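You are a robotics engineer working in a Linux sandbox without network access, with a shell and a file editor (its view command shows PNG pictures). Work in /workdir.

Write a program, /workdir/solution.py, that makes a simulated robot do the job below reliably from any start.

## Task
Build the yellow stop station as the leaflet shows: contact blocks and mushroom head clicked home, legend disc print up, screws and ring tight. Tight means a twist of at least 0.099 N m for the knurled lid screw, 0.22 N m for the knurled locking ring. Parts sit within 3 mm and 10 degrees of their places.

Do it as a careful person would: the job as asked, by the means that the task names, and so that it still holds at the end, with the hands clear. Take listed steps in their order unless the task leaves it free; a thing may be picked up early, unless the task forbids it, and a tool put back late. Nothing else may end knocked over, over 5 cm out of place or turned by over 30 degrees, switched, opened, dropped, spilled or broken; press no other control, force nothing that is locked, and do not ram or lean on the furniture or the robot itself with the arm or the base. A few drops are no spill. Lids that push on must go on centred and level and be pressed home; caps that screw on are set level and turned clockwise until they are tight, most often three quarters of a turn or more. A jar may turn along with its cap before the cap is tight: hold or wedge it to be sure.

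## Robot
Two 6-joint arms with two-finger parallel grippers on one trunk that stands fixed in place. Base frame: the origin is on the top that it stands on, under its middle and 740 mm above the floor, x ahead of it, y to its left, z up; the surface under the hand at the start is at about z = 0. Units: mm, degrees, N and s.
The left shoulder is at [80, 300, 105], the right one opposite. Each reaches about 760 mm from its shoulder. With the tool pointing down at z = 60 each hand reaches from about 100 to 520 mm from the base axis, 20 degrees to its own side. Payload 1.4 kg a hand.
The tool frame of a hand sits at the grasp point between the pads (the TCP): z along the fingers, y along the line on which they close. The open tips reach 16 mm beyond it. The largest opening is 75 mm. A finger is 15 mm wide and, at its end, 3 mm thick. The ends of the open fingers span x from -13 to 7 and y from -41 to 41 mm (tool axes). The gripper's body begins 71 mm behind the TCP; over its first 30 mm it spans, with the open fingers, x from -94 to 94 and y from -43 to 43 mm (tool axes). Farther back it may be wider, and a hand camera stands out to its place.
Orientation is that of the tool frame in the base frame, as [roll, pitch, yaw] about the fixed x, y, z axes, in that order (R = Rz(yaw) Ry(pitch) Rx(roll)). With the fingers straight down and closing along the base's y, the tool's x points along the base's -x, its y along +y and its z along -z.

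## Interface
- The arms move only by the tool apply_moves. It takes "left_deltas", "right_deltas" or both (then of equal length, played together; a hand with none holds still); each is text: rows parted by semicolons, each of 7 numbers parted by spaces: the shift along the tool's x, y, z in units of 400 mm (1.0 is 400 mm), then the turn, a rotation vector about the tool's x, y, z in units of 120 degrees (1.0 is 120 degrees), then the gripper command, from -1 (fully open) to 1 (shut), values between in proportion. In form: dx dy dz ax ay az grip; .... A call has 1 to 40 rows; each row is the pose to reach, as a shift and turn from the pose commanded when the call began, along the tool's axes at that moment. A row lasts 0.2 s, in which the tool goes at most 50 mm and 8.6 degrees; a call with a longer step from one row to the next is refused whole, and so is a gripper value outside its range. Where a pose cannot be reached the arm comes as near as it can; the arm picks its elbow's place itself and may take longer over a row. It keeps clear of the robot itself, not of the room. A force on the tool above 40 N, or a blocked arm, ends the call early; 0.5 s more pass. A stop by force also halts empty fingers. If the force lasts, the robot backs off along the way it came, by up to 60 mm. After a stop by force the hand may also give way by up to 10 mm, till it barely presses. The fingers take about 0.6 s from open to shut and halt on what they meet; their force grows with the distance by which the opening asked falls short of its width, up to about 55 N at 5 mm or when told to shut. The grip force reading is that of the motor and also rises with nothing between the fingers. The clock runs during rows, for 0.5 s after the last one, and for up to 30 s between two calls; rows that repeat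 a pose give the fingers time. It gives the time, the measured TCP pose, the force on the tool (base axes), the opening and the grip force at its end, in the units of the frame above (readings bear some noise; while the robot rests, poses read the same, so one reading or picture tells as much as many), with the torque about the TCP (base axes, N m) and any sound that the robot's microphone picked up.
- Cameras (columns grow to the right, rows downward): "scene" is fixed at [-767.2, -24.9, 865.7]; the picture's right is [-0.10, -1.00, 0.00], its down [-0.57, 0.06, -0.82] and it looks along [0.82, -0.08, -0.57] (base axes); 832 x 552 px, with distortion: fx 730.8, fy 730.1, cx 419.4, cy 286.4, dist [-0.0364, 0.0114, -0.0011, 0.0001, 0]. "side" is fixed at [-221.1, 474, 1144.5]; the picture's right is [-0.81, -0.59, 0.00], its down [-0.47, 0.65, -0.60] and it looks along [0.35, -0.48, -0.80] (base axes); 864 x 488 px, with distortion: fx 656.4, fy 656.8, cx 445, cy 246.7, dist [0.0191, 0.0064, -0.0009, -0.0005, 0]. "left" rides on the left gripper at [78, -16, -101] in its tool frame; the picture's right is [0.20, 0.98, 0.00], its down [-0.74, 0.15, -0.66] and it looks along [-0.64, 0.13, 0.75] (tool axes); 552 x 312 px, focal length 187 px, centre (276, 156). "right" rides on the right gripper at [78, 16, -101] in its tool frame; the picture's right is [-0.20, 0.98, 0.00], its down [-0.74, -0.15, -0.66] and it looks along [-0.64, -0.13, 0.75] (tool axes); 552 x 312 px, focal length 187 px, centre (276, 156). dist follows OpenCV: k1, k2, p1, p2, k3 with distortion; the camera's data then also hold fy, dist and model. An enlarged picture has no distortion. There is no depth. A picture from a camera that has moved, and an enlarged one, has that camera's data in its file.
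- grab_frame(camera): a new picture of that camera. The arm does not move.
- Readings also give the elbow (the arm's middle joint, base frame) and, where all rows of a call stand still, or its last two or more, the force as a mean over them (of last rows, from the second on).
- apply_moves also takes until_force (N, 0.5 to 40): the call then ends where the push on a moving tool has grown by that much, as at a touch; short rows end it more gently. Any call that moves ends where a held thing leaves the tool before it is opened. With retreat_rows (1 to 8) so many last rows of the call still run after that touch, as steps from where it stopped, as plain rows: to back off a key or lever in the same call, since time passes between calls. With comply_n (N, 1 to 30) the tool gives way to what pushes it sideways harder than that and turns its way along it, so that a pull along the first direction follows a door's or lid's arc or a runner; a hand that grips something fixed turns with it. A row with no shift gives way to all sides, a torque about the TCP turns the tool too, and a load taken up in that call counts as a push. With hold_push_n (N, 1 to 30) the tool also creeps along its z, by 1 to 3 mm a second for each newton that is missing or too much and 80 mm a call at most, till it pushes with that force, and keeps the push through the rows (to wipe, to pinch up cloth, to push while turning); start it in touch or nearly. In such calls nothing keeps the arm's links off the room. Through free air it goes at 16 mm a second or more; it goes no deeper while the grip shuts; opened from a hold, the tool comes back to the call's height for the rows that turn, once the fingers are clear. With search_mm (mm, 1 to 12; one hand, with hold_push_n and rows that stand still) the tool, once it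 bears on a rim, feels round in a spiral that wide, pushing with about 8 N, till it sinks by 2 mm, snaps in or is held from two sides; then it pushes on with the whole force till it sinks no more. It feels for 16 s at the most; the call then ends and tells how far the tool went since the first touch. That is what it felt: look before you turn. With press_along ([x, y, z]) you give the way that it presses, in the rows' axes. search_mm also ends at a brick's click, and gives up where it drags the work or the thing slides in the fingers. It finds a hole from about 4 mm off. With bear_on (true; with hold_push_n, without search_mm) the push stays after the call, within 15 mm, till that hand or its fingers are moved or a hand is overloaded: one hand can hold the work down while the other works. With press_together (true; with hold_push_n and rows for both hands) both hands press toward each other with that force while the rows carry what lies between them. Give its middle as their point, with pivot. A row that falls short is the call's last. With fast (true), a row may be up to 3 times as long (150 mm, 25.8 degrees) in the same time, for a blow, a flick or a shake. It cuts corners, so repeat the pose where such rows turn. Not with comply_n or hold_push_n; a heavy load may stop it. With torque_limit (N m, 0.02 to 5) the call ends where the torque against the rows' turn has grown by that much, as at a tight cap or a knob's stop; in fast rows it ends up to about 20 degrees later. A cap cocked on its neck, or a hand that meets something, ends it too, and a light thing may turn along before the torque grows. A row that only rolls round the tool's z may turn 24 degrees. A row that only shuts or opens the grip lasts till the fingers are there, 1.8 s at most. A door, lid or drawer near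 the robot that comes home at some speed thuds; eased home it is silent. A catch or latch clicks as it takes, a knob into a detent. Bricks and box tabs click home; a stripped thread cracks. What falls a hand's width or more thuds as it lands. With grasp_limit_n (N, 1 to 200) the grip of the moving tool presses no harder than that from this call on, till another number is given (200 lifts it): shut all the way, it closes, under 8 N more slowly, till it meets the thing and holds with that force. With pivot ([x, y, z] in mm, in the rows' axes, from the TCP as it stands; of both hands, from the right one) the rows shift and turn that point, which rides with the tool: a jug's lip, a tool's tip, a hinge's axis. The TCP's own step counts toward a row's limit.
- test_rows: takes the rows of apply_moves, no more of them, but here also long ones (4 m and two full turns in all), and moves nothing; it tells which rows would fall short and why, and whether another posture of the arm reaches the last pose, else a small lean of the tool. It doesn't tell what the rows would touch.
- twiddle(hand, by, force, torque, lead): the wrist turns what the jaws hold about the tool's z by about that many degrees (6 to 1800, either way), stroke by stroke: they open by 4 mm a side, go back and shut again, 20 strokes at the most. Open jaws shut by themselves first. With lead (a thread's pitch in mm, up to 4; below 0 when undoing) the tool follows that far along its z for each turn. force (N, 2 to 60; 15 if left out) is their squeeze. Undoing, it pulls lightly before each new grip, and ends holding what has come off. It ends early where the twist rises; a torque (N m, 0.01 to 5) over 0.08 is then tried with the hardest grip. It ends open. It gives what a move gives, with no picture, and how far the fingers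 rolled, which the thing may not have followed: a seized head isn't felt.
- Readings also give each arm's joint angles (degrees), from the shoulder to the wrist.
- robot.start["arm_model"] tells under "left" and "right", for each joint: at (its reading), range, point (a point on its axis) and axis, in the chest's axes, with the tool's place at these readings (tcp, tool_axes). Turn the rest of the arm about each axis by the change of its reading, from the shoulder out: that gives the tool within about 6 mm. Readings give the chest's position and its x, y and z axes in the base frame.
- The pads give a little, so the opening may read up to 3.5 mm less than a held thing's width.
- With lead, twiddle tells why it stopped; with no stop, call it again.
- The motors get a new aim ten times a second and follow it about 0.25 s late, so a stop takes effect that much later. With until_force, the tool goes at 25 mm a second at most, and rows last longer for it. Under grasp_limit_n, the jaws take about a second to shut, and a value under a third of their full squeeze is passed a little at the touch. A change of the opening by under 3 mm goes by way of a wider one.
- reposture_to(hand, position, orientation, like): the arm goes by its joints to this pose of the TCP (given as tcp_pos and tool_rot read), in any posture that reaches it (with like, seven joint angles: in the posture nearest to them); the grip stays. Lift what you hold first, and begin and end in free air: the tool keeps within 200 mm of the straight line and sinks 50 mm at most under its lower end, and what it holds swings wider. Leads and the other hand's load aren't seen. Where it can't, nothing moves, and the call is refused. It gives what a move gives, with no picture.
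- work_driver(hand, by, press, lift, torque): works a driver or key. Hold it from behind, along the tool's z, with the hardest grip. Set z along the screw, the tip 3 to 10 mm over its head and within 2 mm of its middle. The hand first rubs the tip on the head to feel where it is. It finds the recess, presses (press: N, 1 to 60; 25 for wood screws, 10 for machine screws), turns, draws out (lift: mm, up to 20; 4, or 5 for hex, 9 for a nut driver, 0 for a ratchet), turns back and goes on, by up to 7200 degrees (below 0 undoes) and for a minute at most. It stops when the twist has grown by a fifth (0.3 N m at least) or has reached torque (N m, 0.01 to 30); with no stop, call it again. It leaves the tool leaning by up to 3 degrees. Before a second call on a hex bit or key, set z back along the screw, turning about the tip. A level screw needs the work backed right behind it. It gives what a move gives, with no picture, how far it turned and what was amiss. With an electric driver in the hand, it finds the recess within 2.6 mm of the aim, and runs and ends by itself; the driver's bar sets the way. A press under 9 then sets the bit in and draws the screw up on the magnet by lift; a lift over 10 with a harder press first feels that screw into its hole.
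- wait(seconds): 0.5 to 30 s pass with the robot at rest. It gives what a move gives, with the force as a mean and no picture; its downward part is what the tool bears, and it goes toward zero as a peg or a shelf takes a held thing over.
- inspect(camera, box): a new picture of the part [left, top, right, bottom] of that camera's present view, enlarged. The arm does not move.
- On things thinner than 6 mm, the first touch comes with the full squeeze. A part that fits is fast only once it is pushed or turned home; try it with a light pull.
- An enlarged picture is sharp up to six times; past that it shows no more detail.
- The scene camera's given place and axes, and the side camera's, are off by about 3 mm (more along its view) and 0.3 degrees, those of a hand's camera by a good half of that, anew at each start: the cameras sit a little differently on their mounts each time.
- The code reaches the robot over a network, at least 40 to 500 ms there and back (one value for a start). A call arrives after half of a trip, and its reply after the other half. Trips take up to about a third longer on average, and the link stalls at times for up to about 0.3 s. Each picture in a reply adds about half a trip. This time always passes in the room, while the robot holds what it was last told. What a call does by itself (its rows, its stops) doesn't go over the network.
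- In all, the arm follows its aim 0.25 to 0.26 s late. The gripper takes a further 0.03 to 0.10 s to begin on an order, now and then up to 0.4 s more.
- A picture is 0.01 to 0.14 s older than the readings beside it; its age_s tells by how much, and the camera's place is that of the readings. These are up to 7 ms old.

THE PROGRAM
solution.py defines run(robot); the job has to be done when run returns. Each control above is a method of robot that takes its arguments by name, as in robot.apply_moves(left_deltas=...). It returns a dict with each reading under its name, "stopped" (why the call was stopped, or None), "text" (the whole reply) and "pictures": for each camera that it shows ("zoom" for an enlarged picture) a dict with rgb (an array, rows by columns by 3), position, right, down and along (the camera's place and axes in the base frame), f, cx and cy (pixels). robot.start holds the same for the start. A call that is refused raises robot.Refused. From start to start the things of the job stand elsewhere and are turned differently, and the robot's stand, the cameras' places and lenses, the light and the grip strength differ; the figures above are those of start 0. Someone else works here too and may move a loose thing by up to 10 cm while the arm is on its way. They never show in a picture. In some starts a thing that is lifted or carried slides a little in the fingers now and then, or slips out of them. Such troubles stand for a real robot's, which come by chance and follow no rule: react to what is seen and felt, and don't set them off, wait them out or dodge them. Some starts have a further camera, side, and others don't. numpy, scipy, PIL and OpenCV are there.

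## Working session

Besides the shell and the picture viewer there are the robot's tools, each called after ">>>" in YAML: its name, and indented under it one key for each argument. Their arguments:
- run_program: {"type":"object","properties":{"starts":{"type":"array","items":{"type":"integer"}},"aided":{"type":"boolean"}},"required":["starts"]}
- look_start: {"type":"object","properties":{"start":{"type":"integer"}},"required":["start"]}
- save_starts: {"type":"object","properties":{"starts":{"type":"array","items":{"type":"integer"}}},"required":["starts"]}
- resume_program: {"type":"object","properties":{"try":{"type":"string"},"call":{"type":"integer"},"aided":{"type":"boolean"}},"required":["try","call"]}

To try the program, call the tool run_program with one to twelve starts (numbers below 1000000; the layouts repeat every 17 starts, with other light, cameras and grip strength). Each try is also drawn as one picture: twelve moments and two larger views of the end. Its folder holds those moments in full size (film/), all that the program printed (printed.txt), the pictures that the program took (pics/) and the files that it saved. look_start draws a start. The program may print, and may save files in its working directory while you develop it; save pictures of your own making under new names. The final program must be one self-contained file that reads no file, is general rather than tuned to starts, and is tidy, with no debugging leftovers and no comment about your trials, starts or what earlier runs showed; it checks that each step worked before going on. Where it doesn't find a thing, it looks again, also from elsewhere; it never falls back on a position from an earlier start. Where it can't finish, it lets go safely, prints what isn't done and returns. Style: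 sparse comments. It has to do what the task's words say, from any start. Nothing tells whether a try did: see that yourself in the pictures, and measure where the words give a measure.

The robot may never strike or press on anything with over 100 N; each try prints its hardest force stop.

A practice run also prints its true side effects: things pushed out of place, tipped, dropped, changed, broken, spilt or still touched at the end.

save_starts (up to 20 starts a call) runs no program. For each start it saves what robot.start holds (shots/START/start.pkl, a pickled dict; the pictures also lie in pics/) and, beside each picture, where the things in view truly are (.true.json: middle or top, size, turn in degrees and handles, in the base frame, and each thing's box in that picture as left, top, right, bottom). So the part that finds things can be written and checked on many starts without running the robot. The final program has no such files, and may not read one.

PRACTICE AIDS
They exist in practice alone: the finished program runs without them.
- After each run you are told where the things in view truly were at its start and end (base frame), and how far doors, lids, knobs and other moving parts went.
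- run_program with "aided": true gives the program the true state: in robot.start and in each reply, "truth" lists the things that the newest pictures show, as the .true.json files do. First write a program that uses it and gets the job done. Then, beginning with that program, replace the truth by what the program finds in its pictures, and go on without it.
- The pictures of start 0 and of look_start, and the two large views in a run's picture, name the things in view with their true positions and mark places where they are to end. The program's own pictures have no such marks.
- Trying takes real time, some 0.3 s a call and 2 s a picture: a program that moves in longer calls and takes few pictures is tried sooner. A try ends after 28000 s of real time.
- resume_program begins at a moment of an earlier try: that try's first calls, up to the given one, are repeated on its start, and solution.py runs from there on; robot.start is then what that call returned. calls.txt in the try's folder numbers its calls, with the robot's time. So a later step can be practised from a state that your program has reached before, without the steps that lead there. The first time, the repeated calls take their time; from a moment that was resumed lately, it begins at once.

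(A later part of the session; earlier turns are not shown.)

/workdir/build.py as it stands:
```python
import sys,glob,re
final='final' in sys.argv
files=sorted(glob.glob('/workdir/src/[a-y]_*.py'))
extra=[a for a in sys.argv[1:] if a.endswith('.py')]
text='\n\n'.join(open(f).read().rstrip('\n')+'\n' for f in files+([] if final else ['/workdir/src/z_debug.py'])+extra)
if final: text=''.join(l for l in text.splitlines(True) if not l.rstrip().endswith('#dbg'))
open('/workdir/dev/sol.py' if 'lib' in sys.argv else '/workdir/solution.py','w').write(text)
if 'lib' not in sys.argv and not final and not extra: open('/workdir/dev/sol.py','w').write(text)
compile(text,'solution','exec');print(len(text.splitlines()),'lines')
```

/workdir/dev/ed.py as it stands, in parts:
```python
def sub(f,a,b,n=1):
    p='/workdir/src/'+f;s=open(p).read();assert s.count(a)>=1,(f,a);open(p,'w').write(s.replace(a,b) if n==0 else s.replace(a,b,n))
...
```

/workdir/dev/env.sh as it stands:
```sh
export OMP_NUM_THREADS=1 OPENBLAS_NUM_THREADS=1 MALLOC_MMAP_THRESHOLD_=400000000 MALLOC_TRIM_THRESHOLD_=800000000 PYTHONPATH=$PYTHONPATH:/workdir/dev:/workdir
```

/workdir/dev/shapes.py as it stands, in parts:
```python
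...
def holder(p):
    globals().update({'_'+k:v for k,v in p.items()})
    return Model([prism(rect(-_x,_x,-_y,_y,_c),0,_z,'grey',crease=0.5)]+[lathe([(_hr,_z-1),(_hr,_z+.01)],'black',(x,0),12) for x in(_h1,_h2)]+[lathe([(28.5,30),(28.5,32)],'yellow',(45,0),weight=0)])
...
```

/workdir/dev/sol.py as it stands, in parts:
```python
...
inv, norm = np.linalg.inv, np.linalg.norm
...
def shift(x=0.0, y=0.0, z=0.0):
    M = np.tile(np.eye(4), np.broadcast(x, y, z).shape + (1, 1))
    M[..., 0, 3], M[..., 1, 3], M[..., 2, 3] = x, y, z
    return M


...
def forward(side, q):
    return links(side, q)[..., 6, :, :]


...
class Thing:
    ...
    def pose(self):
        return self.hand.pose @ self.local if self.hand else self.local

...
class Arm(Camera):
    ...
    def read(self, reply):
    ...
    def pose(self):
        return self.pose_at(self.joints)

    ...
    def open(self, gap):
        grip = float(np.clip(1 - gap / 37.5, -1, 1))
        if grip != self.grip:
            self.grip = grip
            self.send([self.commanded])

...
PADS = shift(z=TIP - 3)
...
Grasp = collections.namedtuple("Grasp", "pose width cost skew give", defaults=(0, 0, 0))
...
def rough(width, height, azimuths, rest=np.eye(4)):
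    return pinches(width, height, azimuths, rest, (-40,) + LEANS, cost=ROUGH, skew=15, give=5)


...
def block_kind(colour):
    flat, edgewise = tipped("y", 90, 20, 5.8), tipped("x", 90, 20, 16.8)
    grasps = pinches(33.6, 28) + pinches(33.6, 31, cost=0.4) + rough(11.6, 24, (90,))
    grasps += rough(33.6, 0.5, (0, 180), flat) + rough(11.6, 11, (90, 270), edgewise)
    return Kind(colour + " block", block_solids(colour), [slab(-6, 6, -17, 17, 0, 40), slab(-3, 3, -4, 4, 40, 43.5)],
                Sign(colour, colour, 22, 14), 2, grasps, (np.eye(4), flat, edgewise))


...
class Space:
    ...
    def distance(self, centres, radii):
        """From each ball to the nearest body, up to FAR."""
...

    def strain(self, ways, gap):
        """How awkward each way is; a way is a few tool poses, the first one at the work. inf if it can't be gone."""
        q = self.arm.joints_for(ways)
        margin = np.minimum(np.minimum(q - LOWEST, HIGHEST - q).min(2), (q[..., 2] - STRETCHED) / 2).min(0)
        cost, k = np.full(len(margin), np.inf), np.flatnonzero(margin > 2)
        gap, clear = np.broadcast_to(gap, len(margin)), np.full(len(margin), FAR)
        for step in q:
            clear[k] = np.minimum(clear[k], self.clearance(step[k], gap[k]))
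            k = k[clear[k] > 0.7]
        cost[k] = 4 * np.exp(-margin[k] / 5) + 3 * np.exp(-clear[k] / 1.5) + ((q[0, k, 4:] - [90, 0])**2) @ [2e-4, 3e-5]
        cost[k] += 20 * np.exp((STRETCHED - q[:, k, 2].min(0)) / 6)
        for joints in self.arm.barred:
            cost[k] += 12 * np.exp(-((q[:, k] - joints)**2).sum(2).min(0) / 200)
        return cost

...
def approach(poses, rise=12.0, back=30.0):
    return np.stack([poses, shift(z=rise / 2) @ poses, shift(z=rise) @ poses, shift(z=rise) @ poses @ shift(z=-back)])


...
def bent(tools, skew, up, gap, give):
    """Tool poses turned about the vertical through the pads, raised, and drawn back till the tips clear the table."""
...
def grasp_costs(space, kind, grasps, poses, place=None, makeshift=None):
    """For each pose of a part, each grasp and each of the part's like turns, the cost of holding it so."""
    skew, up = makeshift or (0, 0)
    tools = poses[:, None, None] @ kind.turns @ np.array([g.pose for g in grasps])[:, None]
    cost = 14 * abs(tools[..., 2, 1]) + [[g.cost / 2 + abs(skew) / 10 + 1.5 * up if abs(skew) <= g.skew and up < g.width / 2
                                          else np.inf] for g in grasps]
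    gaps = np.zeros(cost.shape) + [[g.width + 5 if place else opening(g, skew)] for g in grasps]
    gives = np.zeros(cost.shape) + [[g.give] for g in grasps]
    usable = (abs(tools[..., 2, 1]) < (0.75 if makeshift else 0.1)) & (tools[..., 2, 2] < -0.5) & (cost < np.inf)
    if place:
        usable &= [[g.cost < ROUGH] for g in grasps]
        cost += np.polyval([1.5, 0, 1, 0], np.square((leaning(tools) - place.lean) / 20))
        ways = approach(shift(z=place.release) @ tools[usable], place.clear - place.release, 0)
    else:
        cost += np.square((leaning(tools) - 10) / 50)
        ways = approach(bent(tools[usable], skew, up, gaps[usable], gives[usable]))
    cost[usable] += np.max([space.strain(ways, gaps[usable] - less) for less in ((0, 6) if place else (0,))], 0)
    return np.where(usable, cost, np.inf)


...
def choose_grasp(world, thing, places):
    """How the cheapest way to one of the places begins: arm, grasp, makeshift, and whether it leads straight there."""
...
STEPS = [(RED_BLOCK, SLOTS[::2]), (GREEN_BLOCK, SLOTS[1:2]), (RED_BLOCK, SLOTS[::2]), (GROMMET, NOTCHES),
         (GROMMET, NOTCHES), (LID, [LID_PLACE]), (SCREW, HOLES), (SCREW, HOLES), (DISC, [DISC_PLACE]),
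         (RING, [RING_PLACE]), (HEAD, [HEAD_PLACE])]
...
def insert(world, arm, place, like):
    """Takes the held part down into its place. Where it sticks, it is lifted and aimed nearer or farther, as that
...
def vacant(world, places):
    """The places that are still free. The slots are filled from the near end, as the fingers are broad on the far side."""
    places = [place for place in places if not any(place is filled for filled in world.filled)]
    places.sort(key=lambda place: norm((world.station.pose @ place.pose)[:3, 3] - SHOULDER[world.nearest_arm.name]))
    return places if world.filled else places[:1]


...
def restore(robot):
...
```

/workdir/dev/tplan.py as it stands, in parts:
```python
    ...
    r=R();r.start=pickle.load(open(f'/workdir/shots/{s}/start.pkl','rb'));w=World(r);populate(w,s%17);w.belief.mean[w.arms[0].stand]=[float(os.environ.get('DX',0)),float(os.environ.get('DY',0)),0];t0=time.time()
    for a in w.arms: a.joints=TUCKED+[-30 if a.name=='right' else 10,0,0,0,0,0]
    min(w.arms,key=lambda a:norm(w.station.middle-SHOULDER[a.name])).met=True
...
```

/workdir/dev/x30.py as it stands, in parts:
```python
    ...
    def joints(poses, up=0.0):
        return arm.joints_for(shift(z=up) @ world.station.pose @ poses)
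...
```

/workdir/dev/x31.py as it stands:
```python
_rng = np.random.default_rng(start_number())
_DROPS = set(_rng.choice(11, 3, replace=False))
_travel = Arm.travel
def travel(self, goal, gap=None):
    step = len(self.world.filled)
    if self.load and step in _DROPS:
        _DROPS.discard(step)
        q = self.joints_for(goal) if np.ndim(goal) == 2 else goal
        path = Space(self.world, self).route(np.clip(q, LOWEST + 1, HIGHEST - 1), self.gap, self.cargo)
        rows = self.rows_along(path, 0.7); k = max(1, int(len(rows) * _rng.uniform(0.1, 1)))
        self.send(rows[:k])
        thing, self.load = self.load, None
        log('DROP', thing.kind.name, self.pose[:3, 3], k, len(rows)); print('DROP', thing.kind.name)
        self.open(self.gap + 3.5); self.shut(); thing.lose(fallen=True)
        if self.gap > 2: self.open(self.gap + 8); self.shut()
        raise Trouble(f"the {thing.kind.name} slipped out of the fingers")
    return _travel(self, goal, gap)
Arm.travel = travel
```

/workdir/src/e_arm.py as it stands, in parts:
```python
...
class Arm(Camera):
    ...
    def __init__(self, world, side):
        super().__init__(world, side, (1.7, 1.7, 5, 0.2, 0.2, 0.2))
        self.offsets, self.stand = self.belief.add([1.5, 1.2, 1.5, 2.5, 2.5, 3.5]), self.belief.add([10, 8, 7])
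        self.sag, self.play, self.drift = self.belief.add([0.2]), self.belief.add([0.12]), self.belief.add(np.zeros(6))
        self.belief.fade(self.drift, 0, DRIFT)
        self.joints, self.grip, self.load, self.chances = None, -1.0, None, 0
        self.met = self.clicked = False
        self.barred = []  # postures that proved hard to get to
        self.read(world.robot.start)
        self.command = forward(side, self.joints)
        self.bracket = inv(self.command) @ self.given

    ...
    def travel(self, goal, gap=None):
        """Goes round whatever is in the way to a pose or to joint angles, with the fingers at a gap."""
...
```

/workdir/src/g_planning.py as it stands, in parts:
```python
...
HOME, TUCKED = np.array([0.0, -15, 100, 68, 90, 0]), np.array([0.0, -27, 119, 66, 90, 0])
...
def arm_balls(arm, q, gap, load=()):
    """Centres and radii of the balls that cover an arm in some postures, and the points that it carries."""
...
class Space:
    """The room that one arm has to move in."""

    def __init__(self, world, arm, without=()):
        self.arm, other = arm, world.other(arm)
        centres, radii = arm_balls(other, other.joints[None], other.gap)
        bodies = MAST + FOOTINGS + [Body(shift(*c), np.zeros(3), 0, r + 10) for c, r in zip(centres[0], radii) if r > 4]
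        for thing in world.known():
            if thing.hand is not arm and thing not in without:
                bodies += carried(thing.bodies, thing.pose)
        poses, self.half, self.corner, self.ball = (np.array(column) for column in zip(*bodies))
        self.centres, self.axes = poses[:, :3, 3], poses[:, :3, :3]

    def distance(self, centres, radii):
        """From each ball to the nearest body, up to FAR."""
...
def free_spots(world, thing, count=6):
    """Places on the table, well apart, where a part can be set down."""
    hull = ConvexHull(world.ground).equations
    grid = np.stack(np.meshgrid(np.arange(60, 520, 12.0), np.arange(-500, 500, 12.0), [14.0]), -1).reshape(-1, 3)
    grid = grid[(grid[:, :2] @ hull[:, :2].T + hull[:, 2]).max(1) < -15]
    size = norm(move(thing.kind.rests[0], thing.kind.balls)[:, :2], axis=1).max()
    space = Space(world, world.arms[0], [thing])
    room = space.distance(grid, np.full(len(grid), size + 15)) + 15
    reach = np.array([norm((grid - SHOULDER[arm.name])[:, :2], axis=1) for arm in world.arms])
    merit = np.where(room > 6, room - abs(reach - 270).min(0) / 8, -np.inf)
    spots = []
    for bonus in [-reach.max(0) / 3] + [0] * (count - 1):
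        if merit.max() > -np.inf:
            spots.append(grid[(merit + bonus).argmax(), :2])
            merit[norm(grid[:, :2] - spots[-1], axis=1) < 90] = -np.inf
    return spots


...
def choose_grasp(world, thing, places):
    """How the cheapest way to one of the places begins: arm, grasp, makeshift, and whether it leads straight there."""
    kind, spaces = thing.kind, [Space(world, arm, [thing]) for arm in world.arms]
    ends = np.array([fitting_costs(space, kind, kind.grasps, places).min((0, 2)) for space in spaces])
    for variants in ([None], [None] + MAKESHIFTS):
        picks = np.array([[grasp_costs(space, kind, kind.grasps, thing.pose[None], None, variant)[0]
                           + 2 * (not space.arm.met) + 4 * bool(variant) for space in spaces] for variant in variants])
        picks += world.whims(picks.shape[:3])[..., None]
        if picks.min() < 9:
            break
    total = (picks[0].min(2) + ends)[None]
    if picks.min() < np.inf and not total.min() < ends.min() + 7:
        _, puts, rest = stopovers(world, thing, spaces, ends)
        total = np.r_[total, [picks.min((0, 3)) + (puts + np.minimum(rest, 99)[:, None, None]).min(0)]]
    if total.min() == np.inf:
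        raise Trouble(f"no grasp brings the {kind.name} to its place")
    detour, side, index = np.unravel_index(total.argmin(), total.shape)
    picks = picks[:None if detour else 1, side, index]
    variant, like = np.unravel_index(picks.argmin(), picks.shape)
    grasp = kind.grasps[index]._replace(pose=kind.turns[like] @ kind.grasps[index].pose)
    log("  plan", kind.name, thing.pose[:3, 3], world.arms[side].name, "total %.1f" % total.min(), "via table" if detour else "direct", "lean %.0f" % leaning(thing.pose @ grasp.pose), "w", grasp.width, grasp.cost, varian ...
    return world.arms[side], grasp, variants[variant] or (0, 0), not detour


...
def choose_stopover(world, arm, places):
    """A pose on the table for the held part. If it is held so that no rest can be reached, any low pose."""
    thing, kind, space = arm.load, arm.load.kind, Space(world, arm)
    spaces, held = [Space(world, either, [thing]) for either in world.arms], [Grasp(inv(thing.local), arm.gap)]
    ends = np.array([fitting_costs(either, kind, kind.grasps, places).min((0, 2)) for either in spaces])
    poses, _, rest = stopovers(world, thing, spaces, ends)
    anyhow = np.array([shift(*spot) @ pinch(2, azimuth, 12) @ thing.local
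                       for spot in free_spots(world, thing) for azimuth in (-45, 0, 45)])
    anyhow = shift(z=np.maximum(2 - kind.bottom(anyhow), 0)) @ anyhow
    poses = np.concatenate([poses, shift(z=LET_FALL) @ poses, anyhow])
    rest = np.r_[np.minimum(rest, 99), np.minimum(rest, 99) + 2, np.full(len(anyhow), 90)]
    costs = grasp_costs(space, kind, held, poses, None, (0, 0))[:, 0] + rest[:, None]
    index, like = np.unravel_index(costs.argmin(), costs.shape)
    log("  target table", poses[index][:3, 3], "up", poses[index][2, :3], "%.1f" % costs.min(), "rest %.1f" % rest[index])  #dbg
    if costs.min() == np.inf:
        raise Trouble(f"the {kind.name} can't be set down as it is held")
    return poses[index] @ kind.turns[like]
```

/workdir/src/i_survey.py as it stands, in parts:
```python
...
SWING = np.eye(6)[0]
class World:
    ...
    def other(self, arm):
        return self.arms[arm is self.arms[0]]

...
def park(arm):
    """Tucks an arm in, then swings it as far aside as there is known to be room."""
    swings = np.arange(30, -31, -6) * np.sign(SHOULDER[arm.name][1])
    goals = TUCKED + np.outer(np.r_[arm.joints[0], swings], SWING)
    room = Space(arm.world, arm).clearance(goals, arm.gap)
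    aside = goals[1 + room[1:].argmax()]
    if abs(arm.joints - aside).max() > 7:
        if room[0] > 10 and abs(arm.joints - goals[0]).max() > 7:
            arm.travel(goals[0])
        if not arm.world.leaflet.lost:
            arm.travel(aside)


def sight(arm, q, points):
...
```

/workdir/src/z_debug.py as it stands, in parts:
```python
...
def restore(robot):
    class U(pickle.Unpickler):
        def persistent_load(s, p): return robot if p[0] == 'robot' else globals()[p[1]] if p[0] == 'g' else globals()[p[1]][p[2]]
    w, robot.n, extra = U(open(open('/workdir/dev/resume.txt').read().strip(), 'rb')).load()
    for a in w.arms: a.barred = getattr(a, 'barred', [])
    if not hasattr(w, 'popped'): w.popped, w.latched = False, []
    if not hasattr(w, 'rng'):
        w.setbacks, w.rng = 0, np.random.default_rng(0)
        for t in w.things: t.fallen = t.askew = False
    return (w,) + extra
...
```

```bash
cd /workdir; for s in 3002 3006; do echo == $s; awk '/DONE green/{f=1} f' runs/049_start$s/log.txt | grep "plan\|target\|DROP\|TROUBLE\|held" | sed 's/  */ /g; s/\[ /[/g' | cut -c1-150 | sed -n '1,30p'; done
```

```text
== 3002
 plan red block [180.25 50.45 5.83] left total 15.1 via table lean -40 w 33.6 0 None tilt 0.00 up [1. -0. 0.] 
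 plan red block [180.19 50.5 5.83] left total 32.8 via table lean -40 w 33.6 0 None tilt 0.00 up [1. -0. 0.] 
TROUBLE the red block is not where it should be t=498
 plan red block [124.93 57.98 5.82] left total 13.4 via table lean -40 w 33.6 0 None tilt 0.00 up [1. -0. 0.] 
 fit099 left red block(held) ok s=0.84 z=1.0 len=143 [-0.45 0.18 0.05 0.25 0.66 0.79] 
 target table [120. 4. 0.] up [0. 0. 1.] 11.5 rest 10.8
 fit100 left red block(held) ok s=0.77 z=0.4 len=144 [0.12 -0. 0.03 -0.01 -0.27 0.1 ] 
 plan red block [120.25 1.82 0.01] left total 11.5 via table lean 22 w 33.6 0 None tilt -0.00 up [-0. 0. 1.] 
 fit104 left red block(held) ok s=0.91 z=0.8 len=164 [-0.57 0.28 0.12 0.33 0.72 0.01] 
 target table [276. -140. 0.] up [0. 0. 1.] 11.1 rest 10.8
 fit105 left red block(held) ok s=0.87 z=0.2 len=154 [-0. 0.01 -0.01 0.02 0.04 -0.05] 
 plan red block [278.15 -140.26 0.04] left total 26.7 direct lean 40 w 33.6 0.4 None tilt -0.00 up [-0. 0. 1.] 
 fit110 left red block(held) ok s=0.78 z=2.2 len=157 [-1.56 -0.04 -0.49 0.03 2.87 0.68] 
 target 0 inf
 target table [120. 4. 0.] up [0. 0. 1.] 11.0 rest 10.6
 fit111 left red block(held) ok s=0.80 z=0.6 len=159 [0. -0.01 -0.02 -0.02 0.2 0.17] 
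 plan red block [120.13 6.02 -0.01] left total 11.4 via table lean 0 w 33.6 0 None tilt -0.00 up [-0. 0. 1.] 
 fit116 left red block(held) ok s=0.89 z=0.4 len=147 [-0.32 -0.08 0.11 -0.11 0.39 0.05] 
 target table [120. 4. 0.] up [0. 0. 1.] 16.2 rest 16.0
 fit117 left red block(held) ok s=0.92 z=0.2 len=149 [0.02 0.02 0.01 0. -0.02 -0.03] 
 plan red block [120.15 3.77 0.02] left total 11.4 via table lean 32 w 33.6 0 None tilt -0.00 up [0. 0. 1.] 
 fit121 left red block(held) ok s=0.89 z=0.8 len=147 [0.09 -0.38 0.02 -0.58 -0.14 0.09] 
 target table [276. -140. 0.] up [0. 0. 1.] 11.3 rest 10.8
 fit122 left red block(held) ok s=0.89 z=0.3 len=138 [0.02 -0. 0.01 -0.01 -0.05 0.12] 
 plan red block [277.58 -139.11 0.01] left total 26.9 direct lean 40 w 33.6 0.4 None tilt -0.00 up [-0. 0. 1.] 
 fit126 left red block(held) ok s=0.79 z=0.6 len=160 [-0.05 -0.12 0.31 -0.23 -0.19 -0.06] 
 target 0 25.8
 target table [120. 4. 0.] up [0. 0. 1.] 11.1 rest 10.6
 fit127 left red block(held) ok s=0.83 z=0.1 len=160 [-0.01 0. 0.01 -0.01 -0.01 -0.01] 
 plan red block [120.42 1.92 -0.01] left total 11.1 via table lean 22 w 33.6 0 None tilt -0.00 up [-0. 0. 1.] 
== 3006
 plan red block [235.88 -80.44 5.83] left total 13.3 via table lean -40 w 33.6 0 None tilt -0.00 up [-1. -0. 0.] 
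 plan red block [235.3 -80.33 5.83] left total 101.6 via table lean -40 w 33.6 0 None tilt -0.00 up [-1. -0. 0.] 
 fit075 left red block(held) ok s=0.82 z=1.1 len=146 [0.27 -0.36 -0.52 -0.53 -0.67 0.36] 
 target table [228. 88. 0.] up [0. 0. 1.] 10.2 rest 9.0
DROP red block [294.46 67.82 93.66] 16 35
TROUBLE the red block slipped out of the fingers t=363
 plan red block [290.75 68.8 5.79] left total 22.6 via table lean 22 w 33.6 4.0 None tilt -0.00 up [-1. -0. 0.] 
TROUBLE the red block has been moved t=380
 plan red block [328.46 60.51 5.78] left total 17.5 via table lean 46 w 33.6 4.0 None tilt 0.00 up [-1. -0. 0.] 
 fit085 left red block(held) ok s=0.83 z=0.7 len=153 [-0.44 0.11 -0.08 0.21 0.04 -0.03] 
 target table [216. -80. 0.] up [0. 0. 1.] 10.7 rest 8.8
 fit086 left red block(held) ok s=0.67 z=0.4 len=155 [-0.04 0.01 0.03 -0. 0.04 0.05] 
 plan red block [216.66 -80.83 0.04] left total 9.3 via table lean 12 w 33.6 0 None tilt 0.00 up [-0. 0. 1.] 
 fit090 left red block(held) ok s=0.91 z=0.7 len=165 [0.51 -0.09 0.3 -0.11 -0.27 0.16] 
 target table [120. 4. 0.] up [0. 0. 1.] 14.7 rest 14.7
 fit091 left red block(held) ok s=0.90 z=0.1 len=166 [-0. 0.01 0.01 0.02 -0.01 0.01] 
 plan red block [119.66 2.38 0.04] left total 12.5 via table lean 12 w 33.6 0 None tilt -0.00 up [0. -0. 1.] 
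 fit095 left red block(held) ok s=0.77 z=1.0 len=167 [0.19 -0.4 -0.03 -0.66 -0.53 -0.04] 
 target table [264. 124. 0.] up [0. 0. 1.] 12.1 rest 12.0
 fit096 left red block(held) ok s=0.80 z=0.3 len=165 [-0.05 -0.02 0.04 -0.06 -0.02 -0.03] 
 plan red block [265.37 124.93 -0.01] left total 9.6 via table lean 12 w 33.6 0.4 None tilt -0.00 up [0. -0. 1.] 
 fit101 left red block(held) ok s=0.93 z=0.9 len=157 [0.11 -0.47 -0.09 -0.58 -0.22 0. ] 
 target table [120. 4. 0.] up [0. 0. 1.] 8.9 rest 8.8
 fit102 left red block(held) ok s=0.92 z=0.1 len=157 [0. -0.01 -0. -0.02 -0.01 -0. ] 
 plan red block [120.37 2.67 0.03] left total 13.2 via table lean 0 w 33.6 0.4 None tilt -0.00 up [0. -0. 1.] 
 fit106 left red block(held) ok s=0.91 z=0.9 len=144 [0.43 -0.35 0.1 -0.51 -0.41 0.23] 
 target table [216. -80. 0.] up [0. 0. 1.] 18.3 rest 17.2
 fit107 left red block(held) ok s=0.94 z=0.2 len=146 [-0.02 -0.02 0.01 -0.04 0.01 -0. ] 
 plan red block [214.74 -79.38 -0. ] left total 100.1 via table lean 22 w 33.6 0 None tilt -0.00 up [-0. -0. 1.] 
 fit111 left red block(held) ok s=0.90 z=0.7 len=165 [0.31 0.08 -0.08 0.06 -0.76 0.32] 
```

```bash
cd /workdir && . dev/env.sh && python3 - <<'E'
import sys; sys.path.insert(0,'dev')
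from ed import *
sub('g_planning.py','''    """The room that one arm has to move in."""

    def __init__(self, world, arm, without=()):
        self.arm, other = arm, world.other(arm)
        centres, radii = arm_balls(other, other.joints[None], other.gap)
''','''    """The room that one arm has to move in. later: once the other arm has made way."""

    def __init__(self, world, arm, without=(), later=False):
        self.arm, other = arm, world.other(arm)
        centres, radii = arm_balls(other, (other.parked if later else other.joints)[None], other.gap)
''')
sub('g_planning.py','space = Space(world, world.arms[0], [thing])','space = Space(world, world.arms[0], [thing], later=True)')
sub('g_planning.py','kind, spaces = thing.kind, [Space(world, arm, [thing]) for arm in world.arms]','kind, spaces = thing.kind, [Space(world, arm, [thing], later=True) for arm in world.arms]')
sub('g_planning.py','''    spaces, held = [Space(world, either, [thing]) for either in world.arms], [Grasp(inv(thing.local), arm.gap)]
''','''    spaces = [Space(world, either, [thing], later=True) for either in world.arms]
    held = [Grasp(inv(thing.local), arm.gap)]
''')
sub('e_arm.py','''        self.command = forward(side, self.joints)
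''','''        self.command, self.parked = forward(side, self.joints), self.joints
''')
sub('i_survey.py','''            arm.travel(aside)
''','''            arm.travel(aside)
    arm.parked = arm.joints
''')
sub('z_debug.py','''a.barred = getattr(a, 'barred', [])''','''a.barred = getattr(a, 'barred', []); a.parked = getattr(a, 'parked', TUCKED + SWING * (-30 if a.name == 'right' else 10))''')
E
sed -i 's/    for a in w.arms: a.joints=TUCKED+/    for a in w.arms: a.parked=a.joints=TUCKED+/' dev/tplan.py
grep -A8 DROP runs/049_start3005/log.txt | cut -c1-170; grep -B1 -A40 "DROP mush" runs/049_start3003/log.txt | grep -v "rec .* merit 0.00" | sed 's/  */ /g; s/\[ /[/g' | cut -c1-150; python3 mont.py /tmp/m.png 2 1 $(ls runs/049_start3005/fits/*.jpg | tail -2)
```

```text
DROP red block [ 360.25 -204.92  107.98] 7 10
TROUBLE the red block slipped out of the fingers t=104
    rec right red block [ 489. -267.   22.] merit 0.96 [ 496.5  -265.84    5.94] up [-1.  0. -0.] 
  fit027 right red block ok s=0.96 z=0.2 len=145 [-0.15  0.   -0.03  0.04 -0.01  0.01]  
    rec right screw [ 675. -294.    8.] merit 0.88 [ 679.56 -289.76    7.56] up [-1.  0.  0.] 
  fit028 right screw ok s=0.85 z=0.5 len=108 [-0.38 -0.34 -0.7  -0.19  0.02  0.04]  
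  plan red block [ 209.87 -158.62   -0.  ] right total 4.9 direct lean 12 w 33.6 0.4 None tilt -0.00 up [-0. -0.  1.] 
    rec right red block [ 209.86 -158.62   21.5 ] merit 0.97 [ 208.45 -160.5     1.14] up [0.01 0.   1.  ] 
  fit029 right red block ok s=0.96 z=1.3 len=174 [-1.78  0.64  0.44  0.06 -0.09 -0.01]  
 target 0 3.8
DROP mushroom head [366.78 -138.76 132.8 ] 13 18
 SOUND right 1161.0 ['heard: thud']
TROUBLE the mushroom head slipped out of the fingers t=1162
 rec right mushroom head [372. -123. 17.] merit 0.84 [368.12 -134.94 10.14] up [-0.01 -0.02 1. ] ASKEW
 fit226 right mushroom head ok s=0.91 z=0.0 len=128 [-0.02 -0.05 0.06 -0.07 0.03 0. ] 
 plan mushroom head [368.07 -134.96 10.2 ] right total 5.9 direct lean 12 w 38.2 0 None tilt -0.02 up [-0. 0.02 1. ] askew
 fit227 right mushroom head ok s=0.98 z=0.8 len=21 [-0.02 -1.23 0.82 -0.43 -0.09 -0.01] 
 fit228 right mushroom head BAD s=0.00 z=0.0 len=0 [0. 0. -0. -0. -0. 0.] 
TROUBLE the mushroom head is not where it should be t=1179
 rec right mushroom head [354. -120. 17.] merit 0.69 [361.19 -124.98 -3.38] up [-0.29 -0.02 0.96] ASKEW
 rec scene mushroom head [372. -141. 17.] merit 0.82 [365.93 -132.12 12.97] up [0. 0.01 1. ] ASKEW
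 fit229 scene mushroom head ok s=0.92 z=0.3 len=117 [-4.03 0.87 5.27 -0.13 0.31 0. ] 
 plan mushroom head [363.88 -128.61 18.26] right total 4.8 direct lean 13 w 38.2 0 None tilt -0.00 up [-0.01 0.01 1. ] askew
 rec right mushroom head [363.91 -128.73 29.01] merit 0.70 [364.12 -126.06 -0.91] up [-0.24 0.02 0.97] ASKEW
 fit230 right mushroom head ok s=0.97 z=1.5 len=47 [6.4 -2.16 -8.67 -0.1 -0.1 0.02] 
TROUBLE the mushroom head has been moved t=1191
 plan mushroom head [367.18 -134.43 9.57] right total 7.5 direct lean 13 w 38.2 0 None tilt -0.00 up [-0.01 0. 1. ] askew
 fit231 right mushroom head ok s=0.96 z=0.8 len=32 [0.18 0.24 -0.15 -0.02 0.11 -0.01] 
 fit232 right mushroom head BAD s=0.00 z=0.0 len=0 [0. 0. 0. 0. 0. -0.] 
TROUBLE the mushroom head is not where it should be t=1202
 rec right mushroom head [357. -117. 17.] merit 0.71 [364.08 -125.78 -0.5 ] up [-0.22 -0.01 0.97] ASKEW
 fit233 right mushroom head ok s=0.96 z=0.3 len=50 [1.12 -0.31 0.97 0.08 4.09 0. ] 
 plan mushroom head [364.36 -126.71 0.66] right total 6.6 direct lean 30 w 38.2 0 None tilt 0.07 up [0.14 0.07 0.99] askew
 rec right mushroom head [362.81 -126.01 11.28] merit 0.83 [365.64 -133.29 10.23] up [-0.01 -0.01 1. ] ASKEW
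 fit234 right mushroom head ok s=0.84 z=3.0 len=108 [9. -2.84 7.23 -3.91 7.82 0. ] 
TROUBLE the mushroom head has been moved t=1216
 plan mushroom head [366.77 -134.49 9.05] right total 8.4 direct lean -0 w 38.2 0 None tilt -0.00 up [0.01 0. 1. ] askew
 rec right mushroom head [366.71 -134.45 19.8 ] merit 0.87 [368.95 -123.33 19.34] up [-0.89 0.16 0.44] ASKEW
 fit235 right mushroom head ok s=0.94 z=0.0 len=94 [0.04 0.07 0.05 0.18 -0.19 0. ] 
TROUBLE the mushroom head has been moved t=1229
 plan mushroom head [369.03 -123.38 19.38] right total 28.5 via table lean -14 w 38.2 4.0 None tilt 0.08 up [-0.69 0.58 0.44] askew
 rec right mushroom head [367.94 -133. 24.06] merit 0.88 [364.52 -140.41 38.62] up [-0.43 0.04 -0.9 ] ASKEW
 fit236 right mushroom head ok s=0.97 z=0.5 len=121 [1.52 -1.19 0.55 -5. -6.34 -0. ] 
TROUBLE the mushroom head has been moved t=1242
 plan mushroom head [364.72 -138.46 38.96] right total 29.0 via table lean -23 w 38.2 4.0 None tilt -0.06 up [0.25 -0.17 -0.95] askew
 rec right mushroom head [365.31 -135.26 28.71] merit 0.89 [362.55 -135.92 38.8 ] up [-0.27 -0.05 -0.96] ASKEW
 fit237 right mushroom head ok s=0.97 z=0.7 len=120 [0.35 -0.44 0.17 -1.15 -0.09 -0.03] 
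 fit238 right mushroom head ok s=0.81 z=1.4 len=119 [-0.82 0.89 0.13 1.31 2.04 0.04] 
 at grasp [-1.26 -1.37 -2.28]
```

View /tmp/m.png

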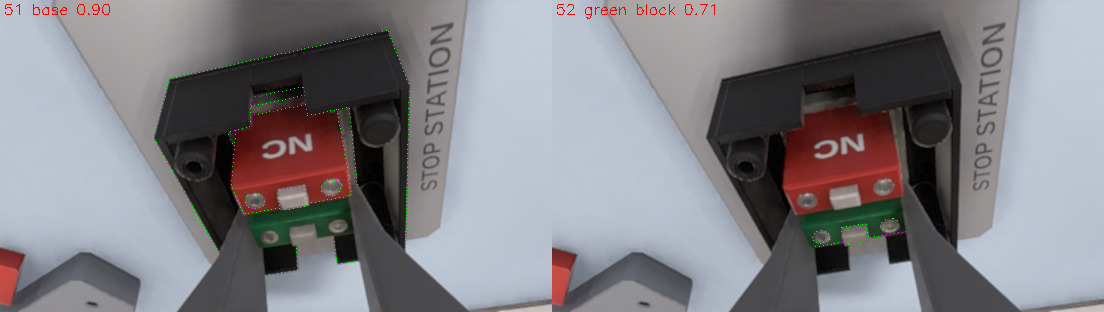

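```bash
cd /workdir && . dev/env.sh && python3 - <<'E'
import sys; sys.path.insert(0,'dev')
from ed import *
sub('f_kinds.py','''    grasps += rough(33.6, 0.5, (0, 180), flat) + rough(11.6, 11, (90, 270), edgewise)
''','''    grasps += rough(33.6, 0.5, (0, 180), flat) + rough(11.6, 11, (90, 270), edgewise)
    grasps += rough(43, 0.5, (90, 270), shift(-1.5) @ flat)
''')
sub('g_planning.py','''        ways = approach(bent(tools[usable], skew, up, gaps[usable], gives[usable]))
''','''        ways = approach(bent(tools[usable], skew, up, gaps[usable], gives[usable]))
        cost[usable] += 6 * space.blocks_view(ways[2], (tools[usable] @ PADS)[:, :3, 3])
''')
sub('g_planning.py','''    def strain(self, ways, gap):
''','''    def blocks_view(self, tools, points):
        """Whether something stands between the hand camera at each tool pose and each point."""
        rays = np.linspace(points, (tools @ self.arm.bracket)[:, :3, 3], 9)[1:5].reshape(-1, 3)
        return self.distance(rays, np.zeros(len(rays))).reshape(4, -1).min(0) < 0

    def strain(self, ways, gap):
''')
sub('j_handling.py','tries=9','tries=12')
E
python3 build.py lib; cat > dev/tck.py <<'E'
exec(open('/workdir/dev/sol.py').read())
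import sys
class R: pass
open('/workdir/dev/resume.txt','w').write(sys.argv[1]); r=R(); w=restore(r)[0]; log=print
kind,places=STEPS[len(w.filled)]
th=[t for t in w.things if t.kind is kind][0]; print(th.pose, th.fallen, w.holder.pose[:2])
t0=time.time()
try: choose_grasp(w,th,vacant(w,places))
except Trouble as e: print(e)
print(time.time()-t0)
E
python3 dev/tck.py /workdir/runs/049_start3005/ck_$(grep "DONE green" runs/049_start3005/log.txt | cut -d' ' -f2).pkl
```

```text
2248 lines
[[  -0.      0.02    1.    496.32]
 [   0.      1.     -0.02 -266.69]
 [  -1.      0.     -0.      5.8 ]
 [   0.      0.      0.      1.  ]] True [[   0.92    0.39    0.    558.28]
 [  -0.39    0.92    0.   -235.73]]
  plan red block [ 496.32 -266.69    5.8 ] right total 24.2 via table lean -0 w 43 4.0 None tilt -0.00 up [-1.  0. -0.] 
8.580076456069946
```

```bash
cd /workdir && . dev/env.sh && sed -i 's/_DROPS = .*/_p = np.array([1, 1, 1, 1, 1, 3, 2, 2, 1.5, 2, 2]); _DROPS = set(_rng.choice(11, 3, replace=False, p=_p \/ _p.sum()))/' dev/x31.py && python3 build.py dev/x31.py
```

```text
2268 lines
```

>>> run_program:
  starts: [3007,3008,3009,3010,3011,3012,3013]

```text
start 3007: the program ran to its end; ended at 1224 s after 735 calls; force stops 0; side effects: none; picture: runs/050_start3007/film.png
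truly, at the start (base frame, mm): stop station base middle [378.0, -187.0, 24.0], turned -45.0 degrees; cable grommet middle [547.0, -156.0, 10.0], turned 147.0 degrees; cable grommet middle [410.0, -46.0, 10.0], turned 10.0 degrees; stop station lid middle [417.0, -453.0, 30.0], turned -19.0 degrees; legend disc middle [577.0, -294.0, 31.0], turned -40.0 degrees; contact block middle [236.0, -14.0, 22.0], turned 112.0 degrees; contact block middle [501.0, -129.0, 22.0], turned -10.0 degrees; contact block middle [439.0, -90.0, 22.0], turned 98.0 degrees; knurled lid screw middle [314.0, -106.0, 8.0], turned 143.0 degrees; knurled lid screw middle [733.0, -292.0, 8.0], turned 148.0 degrees; knurled locking ring middle [536.0, -363.0, 5.0], turned 159.0 degrees; mushroom head middle [344.0, -14.0, 11.0], turned -171.0 degrees; screw holder middle [542.0, -265.0, 18.0], turned -40.0 degrees; stop station leaflet middle [610.0, -31.0, 133.0], turned -48.0 degrees
truly, at the end (base frame, mm): stop station base middle [378.0, -188.0, 24.0], turned -44.0 degrees; cable grommet middle [353.0, -163.0, 32.0], turned 136.0 degrees; cable grommet middle [404.0, -213.0, 32.0], turned -44.0 degrees; stop station lid middle [378.0, -188.0, 73.0], turned -44.0 degrees; legend disc middle [378.0, -188.0, 78.0], turned -20.0 degrees; contact block middle [390.0, -200.0, 35.0], turned -44.0 degrees; contact block middle [378.0, -188.0, 35.0], turned -44.0 degrees; contact block middle [366.0, -176.0, 35.0], turned -44.0 degrees; knurled lid screw middle [417.0, -188.0, 67.0], turned 89.0 degrees; knurled lid screw middle [339.0, -187.0, 67.0], turned 137.0 degrees; knurled locking ring middle [378.0, -188.0, 84.0], turned 167.0 degrees; mushroom head middle [378.0, -188.0, 104.0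], turned 85.0 degrees; screw holder middle [542.0, -265.0, 18.0], turned -40.0 degrees
DROP lid
the lid slipped out of the fingers; trying again
the screw was not grasped; trying again
DROP screw
the screw slipped out of the fingers; trying again
DROP mushroom head
the mushroom head slipped out of the fingers; trying again
the mushroom head has been moved; trying again
the mushroom head has been moved; trying again
the mushroom head has been moved; trying again

start 3008: the program ran to its end; ended at 350 s after 266 calls; force stops 0; side effects: none; picture: runs/050_start3008/film.png
truly, at the start (base frame, mm): stop station base middle [371.0, -143.0, 24.0], turned -108.0 degrees; cable grommet middle [386.0, 10.0, 10.0], turned -61.0 degrees; cable grommet middle [468.0, -243.0, 10.0], turned 117.0 degrees; stop station lid middle [382.0, -406.0, 30.0], turned 145.0 degrees; legend disc middle [617.0, -273.0, 31.0], turned -40.0 degrees; contact block middle [288.0, -45.0, 22.0], turned -22.0 degrees; contact block middle [187.0, 5.0, 22.0], turned 68.0 degrees; contact block middle [155.0, -33.0, 22.0], turned -142.0 degrees; knurled lid screw middle [453.0, -319.0, 8.0], turned -56.0 degrees; knurled lid screw middle [222.0, -83.0, 8.0], turned -40.0 degrees; knurled locking ring middle [628.0, -394.0, 5.0], turned 150.0 degrees; mushroom head middle [148.0, -137.0, 11.0], turned -119.0 degrees; screw holder middle [582.0, -244.0, 18.0], turned -40.0 degrees; stop station leaflet middle [549.0, 32.0, 133.0], turned -46.0 degrees
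truly, at the end (base frame, mm): stop station base middle [371.0, -143.0, 24.0], turned -108.0 degrees; cable grommet middle [360.0, -177.0, 32.0], turned -108.0 degrees; cable grommet middle [382.0, -110.0, 32.0], turned -108.0 degrees; stop station lid middle [448.0, -298.0, 26.0], turned -164.0 degrees; legend disc middle [617.0, -273.0, 31.0], turned -40.0 degrees; contact block middle [366.0, -159.0, 35.0], turned 72.0 degrees; contact block middle [371.0, -143.0, 35.0], turned 72.0 degrees; contact block middle [376.0, -127.0, 35.0], turned -108.0 degrees; knurled lid screw middle [484.0, -371.0, 8.0], turned -59.0 degrees; knurled lid screw middle [222.0, -83.0, 8.0], turned -40.0 degrees; knurled locking ring middle [628.0, -394.0, 5.0], turned 150.0 degrees; mushroom head middle [148.0, -137.0, 11.0], turned -119.0 degrees; screw holder middle [582.0, -244.0, 18.0], turned -40.0 degrees; stop station leaflet middle [549.0, 32.0, 133.0], turned -46.0 degrees
DROP lid
the lid slipped out of the fingers; trying again
no grasp brings the lid to its place; trying again
no grasp brings the lid to its place; trying again
no grasp brings the lid to its place; trying again
no grasp brings the lid to its place; trying again
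no grasp brings the lid to its place; trying again
no grasp brings the lid to its place; trying again
no grasp brings the lid to its place; trying again
no grasp brings the lid to its place; trying again
no grasp brings the lid to its place; trying again
no grasp brings the lid to its place; trying again
no grasp brings the lid to its place; giving up
Not done no grasp brings the lid to its place 5

start 3009: the program ran to its end; ended at 1416 s after 809 calls; force stops 0; side effects: none; picture: runs/050_start3009/film.png
truly, at the start (base frame, mm): stop station base middle [303.0, -132.0, 24.0], turned -140.0 degrees; cable grommet middle [180.0, -248.0, 10.0], turned 58.0 degrees; cable grommet middle [343.0, 2.0, 10.0], turned 125.0 degrees; stop station lid middle [305.0, -316.0, 30.0], turned -141.0 degrees; legend disc middle [547.0, -170.0, 31.0], turned -50.0 degrees; contact block middle [188.0, 37.0, 22.0], turned -18.0 degrees; contact block middle [244.0, -24.0, 22.0], turned -46.0 degrees; contact block middle [137.0, -93.0, 22.0], turned 30.0 degrees; knurled lid screw middle [114.0, -204.0, 8.0], turned 25.0 degrees; knurled lid screw middle [487.0, -312.0, 8.0], turned 166.0 degrees; knurled locking ring middle [393.0, -243.0, 5.0], turned 101.0 degrees; mushroom head middle [104.0, 41.0, 11.0], turned -49.0 degrees; screw holder middle [519.0, -135.0, 18.0], turned -50.0 degrees; stop station leaflet middle [525.0, 63.0, 133.0], turned -45.0 degrees
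truly, at the end (base frame, mm): stop station base middle [303.0, -132.0, 24.0], turned -141.0 degrees; cable grommet middle [275.0, -154.0, 32.0], turned -141.0 degrees; cable grommet middle [330.0, -110.0, 32.0], turned 40.0 degrees; stop station lid middle [303.0, -133.0, 73.0], turned -141.0 degrees; legend disc middle [303.0, -132.0, 78.0], turned -21.0 degrees; contact block middle [316.0, -121.0, 35.0], turned 39.0 degrees; contact block middle [303.0, -132.0, 35.0], turned -140.0 degrees; contact block middle [290.0, -143.0, 35.0], turned 40.0 degrees; knurled lid screw middle [298.0, -171.0, 67.0], turned 73.0 degrees; knurled lid screw middle [307.0, -94.0, 67.0], turned 115.0 degrees; knurled locking ring middle [303.0, -133.0, 84.0], turned 82.0 degrees; mushroom head middle [303.0, -133.0, 104.0], turned -98.0 degrees; stop station leaflet middle [525.0, 63.0, 133.0], turned -45.0 degrees; screw holder middle [519.0, -135.0, 18.0], turned -50.0 degrees
the hand doesn't get to the grommet; trying again
DROP grommet
the grommet slipped out of the fingers; trying again
DROP legend disc
the legend disc slipped out of the fingers; trying again
DROP ring
the ring slipped out of the fingers; trying again
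the ring has been moved; trying again

start 3010: the program ran to its end; ended at 1282 s after 705 calls; force stops 0; side effects: none; picture: runs/050_start3010/film.png
truly, at the start (base frame, mm): stop station base middle [392.0, -185.0, 24.0], turned -45.0 degrees; cable grommet middle [581.0, -196.0, 10.0], turned 150.0 degrees; cable grommet middle [208.0, -38.0, 10.0], turned 84.0 degrees; stop station lid middle [525.0, -410.0, 30.0], turned -124.0 degrees; legend disc middle [599.0, -309.0, 31.0], turned -46.0 degrees; contact block middle [513.0, -127.0, 22.0], turned -154.0 degrees; contact block middle [324.0, -86.0, 22.0], turned -11.0 degrees; contact block middle [281.0, -386.0, 22.0], turned -140.0 degrees; knurled lid screw middle [604.0, -508.0, 8.0], turned 141.0 degrees; knurled lid screw middle [442.0, -325.0, 8.0], turned -145.0 degrees; knurled locking ring middle [234.0, -251.0, 5.0], turned -129.0 degrees; mushroom head middle [138.0, -163.0, 11.0], turned 139.0 degrees; screw holder middle [568.0, -277.0, 18.0], turned -46.0 degrees; stop station leaflet middle [546.0, 38.0, 133.0], turned -45.0 degrees
truly, at the end (base frame, mm): stop station base middle [391.0, -186.0, 24.0], turned -45.0 degrees; cable grommet middle [416.0, -211.0, 32.0], turned 135.0 degrees; cable grommet middle [366.0, -161.0, 32.0], turned 135.0 degrees; stop station lid middle [391.0, -186.0, 73.0], turned -45.0 degrees; legend disc middle [390.0, -186.0, 78.0], turned -43.0 degrees; contact block middle [379.0, -174.0, 35.0], turned 135.0 degrees; contact block middle [391.0, -186.0, 35.0], turned -45.0 degrees; contact block middle [403.0, -198.0, 35.0], turned 135.0 degrees; knurled lid screw middle [430.0, -187.0, 67.0], turned 112.0 degrees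; knurled lid screw middle [352.0, -185.0, 67.0], turned 124.0 degrees; knurled locking ring middle [391.0, -186.0, 84.0], turned -125.0 degrees; mushroom head middle [391.0, -186.0, 104.0], turned 123.0 degrees; screw holder middle [568.0, -277.0, 18.0], turned -46.0 degrees; stop station leaflet middle [546.0, 38.0, 133.0], turned -45.0 degrees
DROP red block
the red block slipped out of the fingers; trying again
DROP grommet
the grommet slipped out of the fingers; trying again
the screw is not where it should be; trying again
DROP screw
the screw slipped out of the fingers; trying again

start 3011: the program ran to its end; ended at 1502 s after 722 calls; force stops 0; side effects: none; picture: runs/050_start3011/film.png
truly, at the start (base frame, mm): stop station base middle [330.0, -224.0, 24.0], turned -124.0 degrees; cable grommet middle [426.0, -382.0, 10.0], turned -119.0 degrees; cable grommet middle [281.0, -94.0, 10.0], turned -173.0 degrees; stop station lid middle [202.0, -393.0, 30.0], turned -73.0 degrees; legend disc middle [576.0, -313.0, 31.0], turned -31.0 degrees; contact block middle [217.0, -32.0, 22.0], turned -173.0 degrees; contact block middle [113.0, -76.0, 22.0], turned -55.0 degrees; contact block middle [183.0, -122.0, 22.0], turned -115.0 degrees; knurled lid screw middle [240.0, -154.0, 8.0], turned 156.0 degrees; knurled lid screw middle [453.0, -477.0, 8.0], turned 23.0 degrees; knurled locking ring middle [617.0, -460.0, 5.0], turned -3.0 degrees; mushroom head middle [157.0, -244.0, 11.0], turned -30.0 degrees; stop station leaflet middle [471.0, 21.0, 133.0], turned -41.0 degrees
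truly, at the end (base frame, mm): stop station base middle [329.0, -224.0, 24.0], turned -124.0 degrees; cable grommet middle [309.0, -253.0, 32.0], turned -124.0 degrees; cable grommet middle [350.0, -194.0, 32.0], turned -125.0 degrees; stop station lid middle [330.0, -224.0, 73.0], turned 55.0 degrees; legend disc middle [330.0, -223.0, 78.0], turned 12.0 degrees; contact block middle [339.0, -210.0, 35.0], turned -124.0 degrees; contact block middle [329.0, -224.0, 35.0], turned -124.0 degrees; contact block middle [320.0, -238.0, 35.0], turned -124.0 degrees; knurled lid screw middle [336.0, -262.0, 67.0], turned -33.0 degrees; knurled lid screw middle [323.0, -185.0, 67.0], turned 77.0 degrees; knurled locking ring middle [330.0, -224.0, 84.0], turned -20.0 degrees; mushroom head middle [330.0, -224.0, 104.0], turned 11.0 degrees; stop station leaflet middle [471.0, 21.0, 133.0], turned -41.0 degrees; screw holder middle [538.0, -290.0, 18.0], turned -31.0 degrees
DROP red block
the red block slipped out of the fingers; trying again
the red block has been moved; trying again
the red block has been moved; trying again
the red block has been moved; trying again
the red block has been moved; trying again
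the red block has been moved; trying again
DROP screw
the screw slipped out of the fingers; trying again
DROP ring
the ring slipped out of the fingers; trying again

start 3012: the program ran to its end; ended at 430 s after 263 calls; force stops 0; side effects: none; picture: runs/050_start3012/film.png
truly, at the start (base frame, mm): stop station base middle [380.0, -214.0, 24.0], turned 47.0 degrees; cable grommet middle [440.0, -133.0, 10.0], turned -3.0 degrees; cable grommet middle [239.0, -36.0, 10.0], turned 127.0 degrees; stop station lid middle [459.0, -444.0, 30.0], turned 30.0 degrees; legend disc middle [576.0, -224.0, 31.0], turned -57.0 degrees; contact block middle [323.0, 17.0, 22.0], turned -90.0 degrees; contact block middle [230.0, -163.0, 22.0], turned 19.0 degrees; contact block middle [291.0, -38.0, 22.0], turned 157.0 degrees; knurled lid screw middle [443.0, -54.0, 8.0], turned 10.0 degrees; knurled lid screw middle [303.0, -128.0, 8.0], turned -99.0 degrees; knurled locking ring middle [608.0, -407.0, 5.0], turned 108.0 degrees; mushroom head middle [70.0, -77.0, 11.0], turned -7.0 degrees; screw holder middle [551.0, -186.0, 18.0], turned -57.0 degrees; stop station leaflet middle [563.0, 18.0, 133.0], turned -46.0 degrees
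truly, at the end (base frame, mm): stop station base middle [380.0, -214.0, 24.0], turned 47.0 degrees; cable grommet middle [463.0, -84.0, 8.0], turned 79.0 degrees; cable grommet middle [239.0, -36.0, 10.0], turned 127.0 degrees; stop station lid middle [459.0, -444.0, 30.0], turned 30.0 degrees; legend disc middle [576.0, -224.0, 31.0], turned -57.0 degrees; contact block middle [391.0, -201.0, 35.0], turned -133.0 degrees; contact block middle [380.0, -214.0, 35.0], turned 47.0 degrees; contact block middle [368.0, -226.0, 35.0], turned -133.0 degrees; knurled lid screw middle [442.0, -54.0, 8.0], turned 10.0 degrees; knurled lid screw middle [304.0, -140.0, 8.0], turned -123.0 degrees; knurled locking ring middle [608.0, -407.0, 5.0], turned 108.0 degrees; mushroom head middle [70.0, -77.0, 11.0], turned -7.0 degrees; screw holder middle [551.0, -186.0, 18.0], turned -57.0 degrees; stop station leaflet middle [563.0, 18.0, 133.0], turned -46.0 degrees
DROP red block
the red block slipped out of the fingers; trying again
DROP grommet
the grommet slipped out of the fingers; trying again
no grasp brings the grommet to its place; trying again
no grasp brings the grommet to its place; trying again
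no grasp brings the grommet to its place; trying again
no grasp brings the grommet to its place; trying again
no grasp brings the grommet to its place; trying again
no grasp brings the grommet to its place; trying again
no grasp brings the grommet to its place; trying again
no grasp brings the grommet to its place; trying again
no grasp brings the grommet to its place; trying again
no grasp brings the grommet to its place; trying again
no grasp brings the grommet to its place; giving up
Not done no grasp brings the grommet to its place 3

start 3013: the program ran to its end; ended at 592 s after 345 calls; force stops 0; side effects: none; picture: runs/050_start3013/film.png
truly, at the start (base frame, mm): stop station base middle [367.0, -121.0, 24.0], turned -129.0 degrees; cable grommet middle [190.0, 2.0, 10.0], turned 159.0 degrees; cable grommet middle [182.0, -50.0, 10.0], turned 105.0 degrees; stop station lid middle [224.0, -216.0, 30.0], turned 15.0 degrees; legend disc middle [590.0, -229.0, 31.0], turned -26.0 degrees; contact block middle [87.0, 70.0, 22.0], turned -44.0 degrees; contact block middle [264.0, -42.0, 22.0], turned 40.0 degrees; contact block middle [384.0, -244.0, 22.0], turned -48.0 degrees; knurled lid screw middle [319.0, -476.0, 8.0], turned 154.0 degrees; knurled lid screw middle [408.0, -357.0, 8.0], turned -87.0 degrees; knurled locking ring middle [537.0, -454.0, 5.0], turned 114.0 degrees; mushroom head middle [266.0, 26.0, 11.0], turned -131.0 degrees; screw holder middle [549.0, -209.0, 18.0], turned -26.0 degrees; stop station leaflet middle [520.0, 67.0, 133.0], turned -44.0 degrees
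truly, at the end (base frame, mm): stop station base middle [367.0, -121.0, 24.0], turned -129.0 degrees; cable grommet middle [345.0, -149.0, 32.0], turned -129.0 degrees; cable grommet middle [389.0, -93.0, 32.0], turned 51.0 degrees; stop station lid middle [206.0, -251.0, 26.0], turned -111.0 degrees; legend disc middle [590.0, -229.0, 31.0], turned -26.0 degrees; contact block middle [378.0, -108.0, 35.0], turned -129.0 degrees; contact block middle [367.0, -121.0, 35.0], turned 51.0 degrees; contact block middle [357.0, -134.0, 35.0], turned 51.0 degrees; knurled lid screw middle [319.0, -476.0, 8.0], turned 154.0 degrees; knurled lid screw middle [408.0, -357.0, 8.0], turned -87.0 degrees; knurled locking ring middle [537.0, -454.0, 5.0], turned 114.0 degrees; mushroom head middle [266.0, 26.0, 11.0], turned -131.0 degrees; stop station leaflet middle [520.0, 67.0, 133.0], turned -44.0 degrees; screw holder middle [549.0, -209.0, 18.0], turned -26.0 degrees
DROP green block
the green block slipped out of the fingers; trying again
DROP lid
the lid slipped out of the fingers; trying again
no grasp brings the lid to its place; trying again
no grasp brings the lid to its place; trying again
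no grasp brings the lid to its place; trying again
no grasp brings the lid to its place; trying again
no grasp brings the lid to its place; trying again
no grasp brings the lid to its place; trying again
no grasp brings the lid to its place; trying again
no grasp brings the lid to its place; trying again
no grasp brings the lid to its place; trying again
no grasp brings the lid to its place; trying again
no grasp brings the lid to its place; giving up
Not done no grasp brings the lid to its place 5
```

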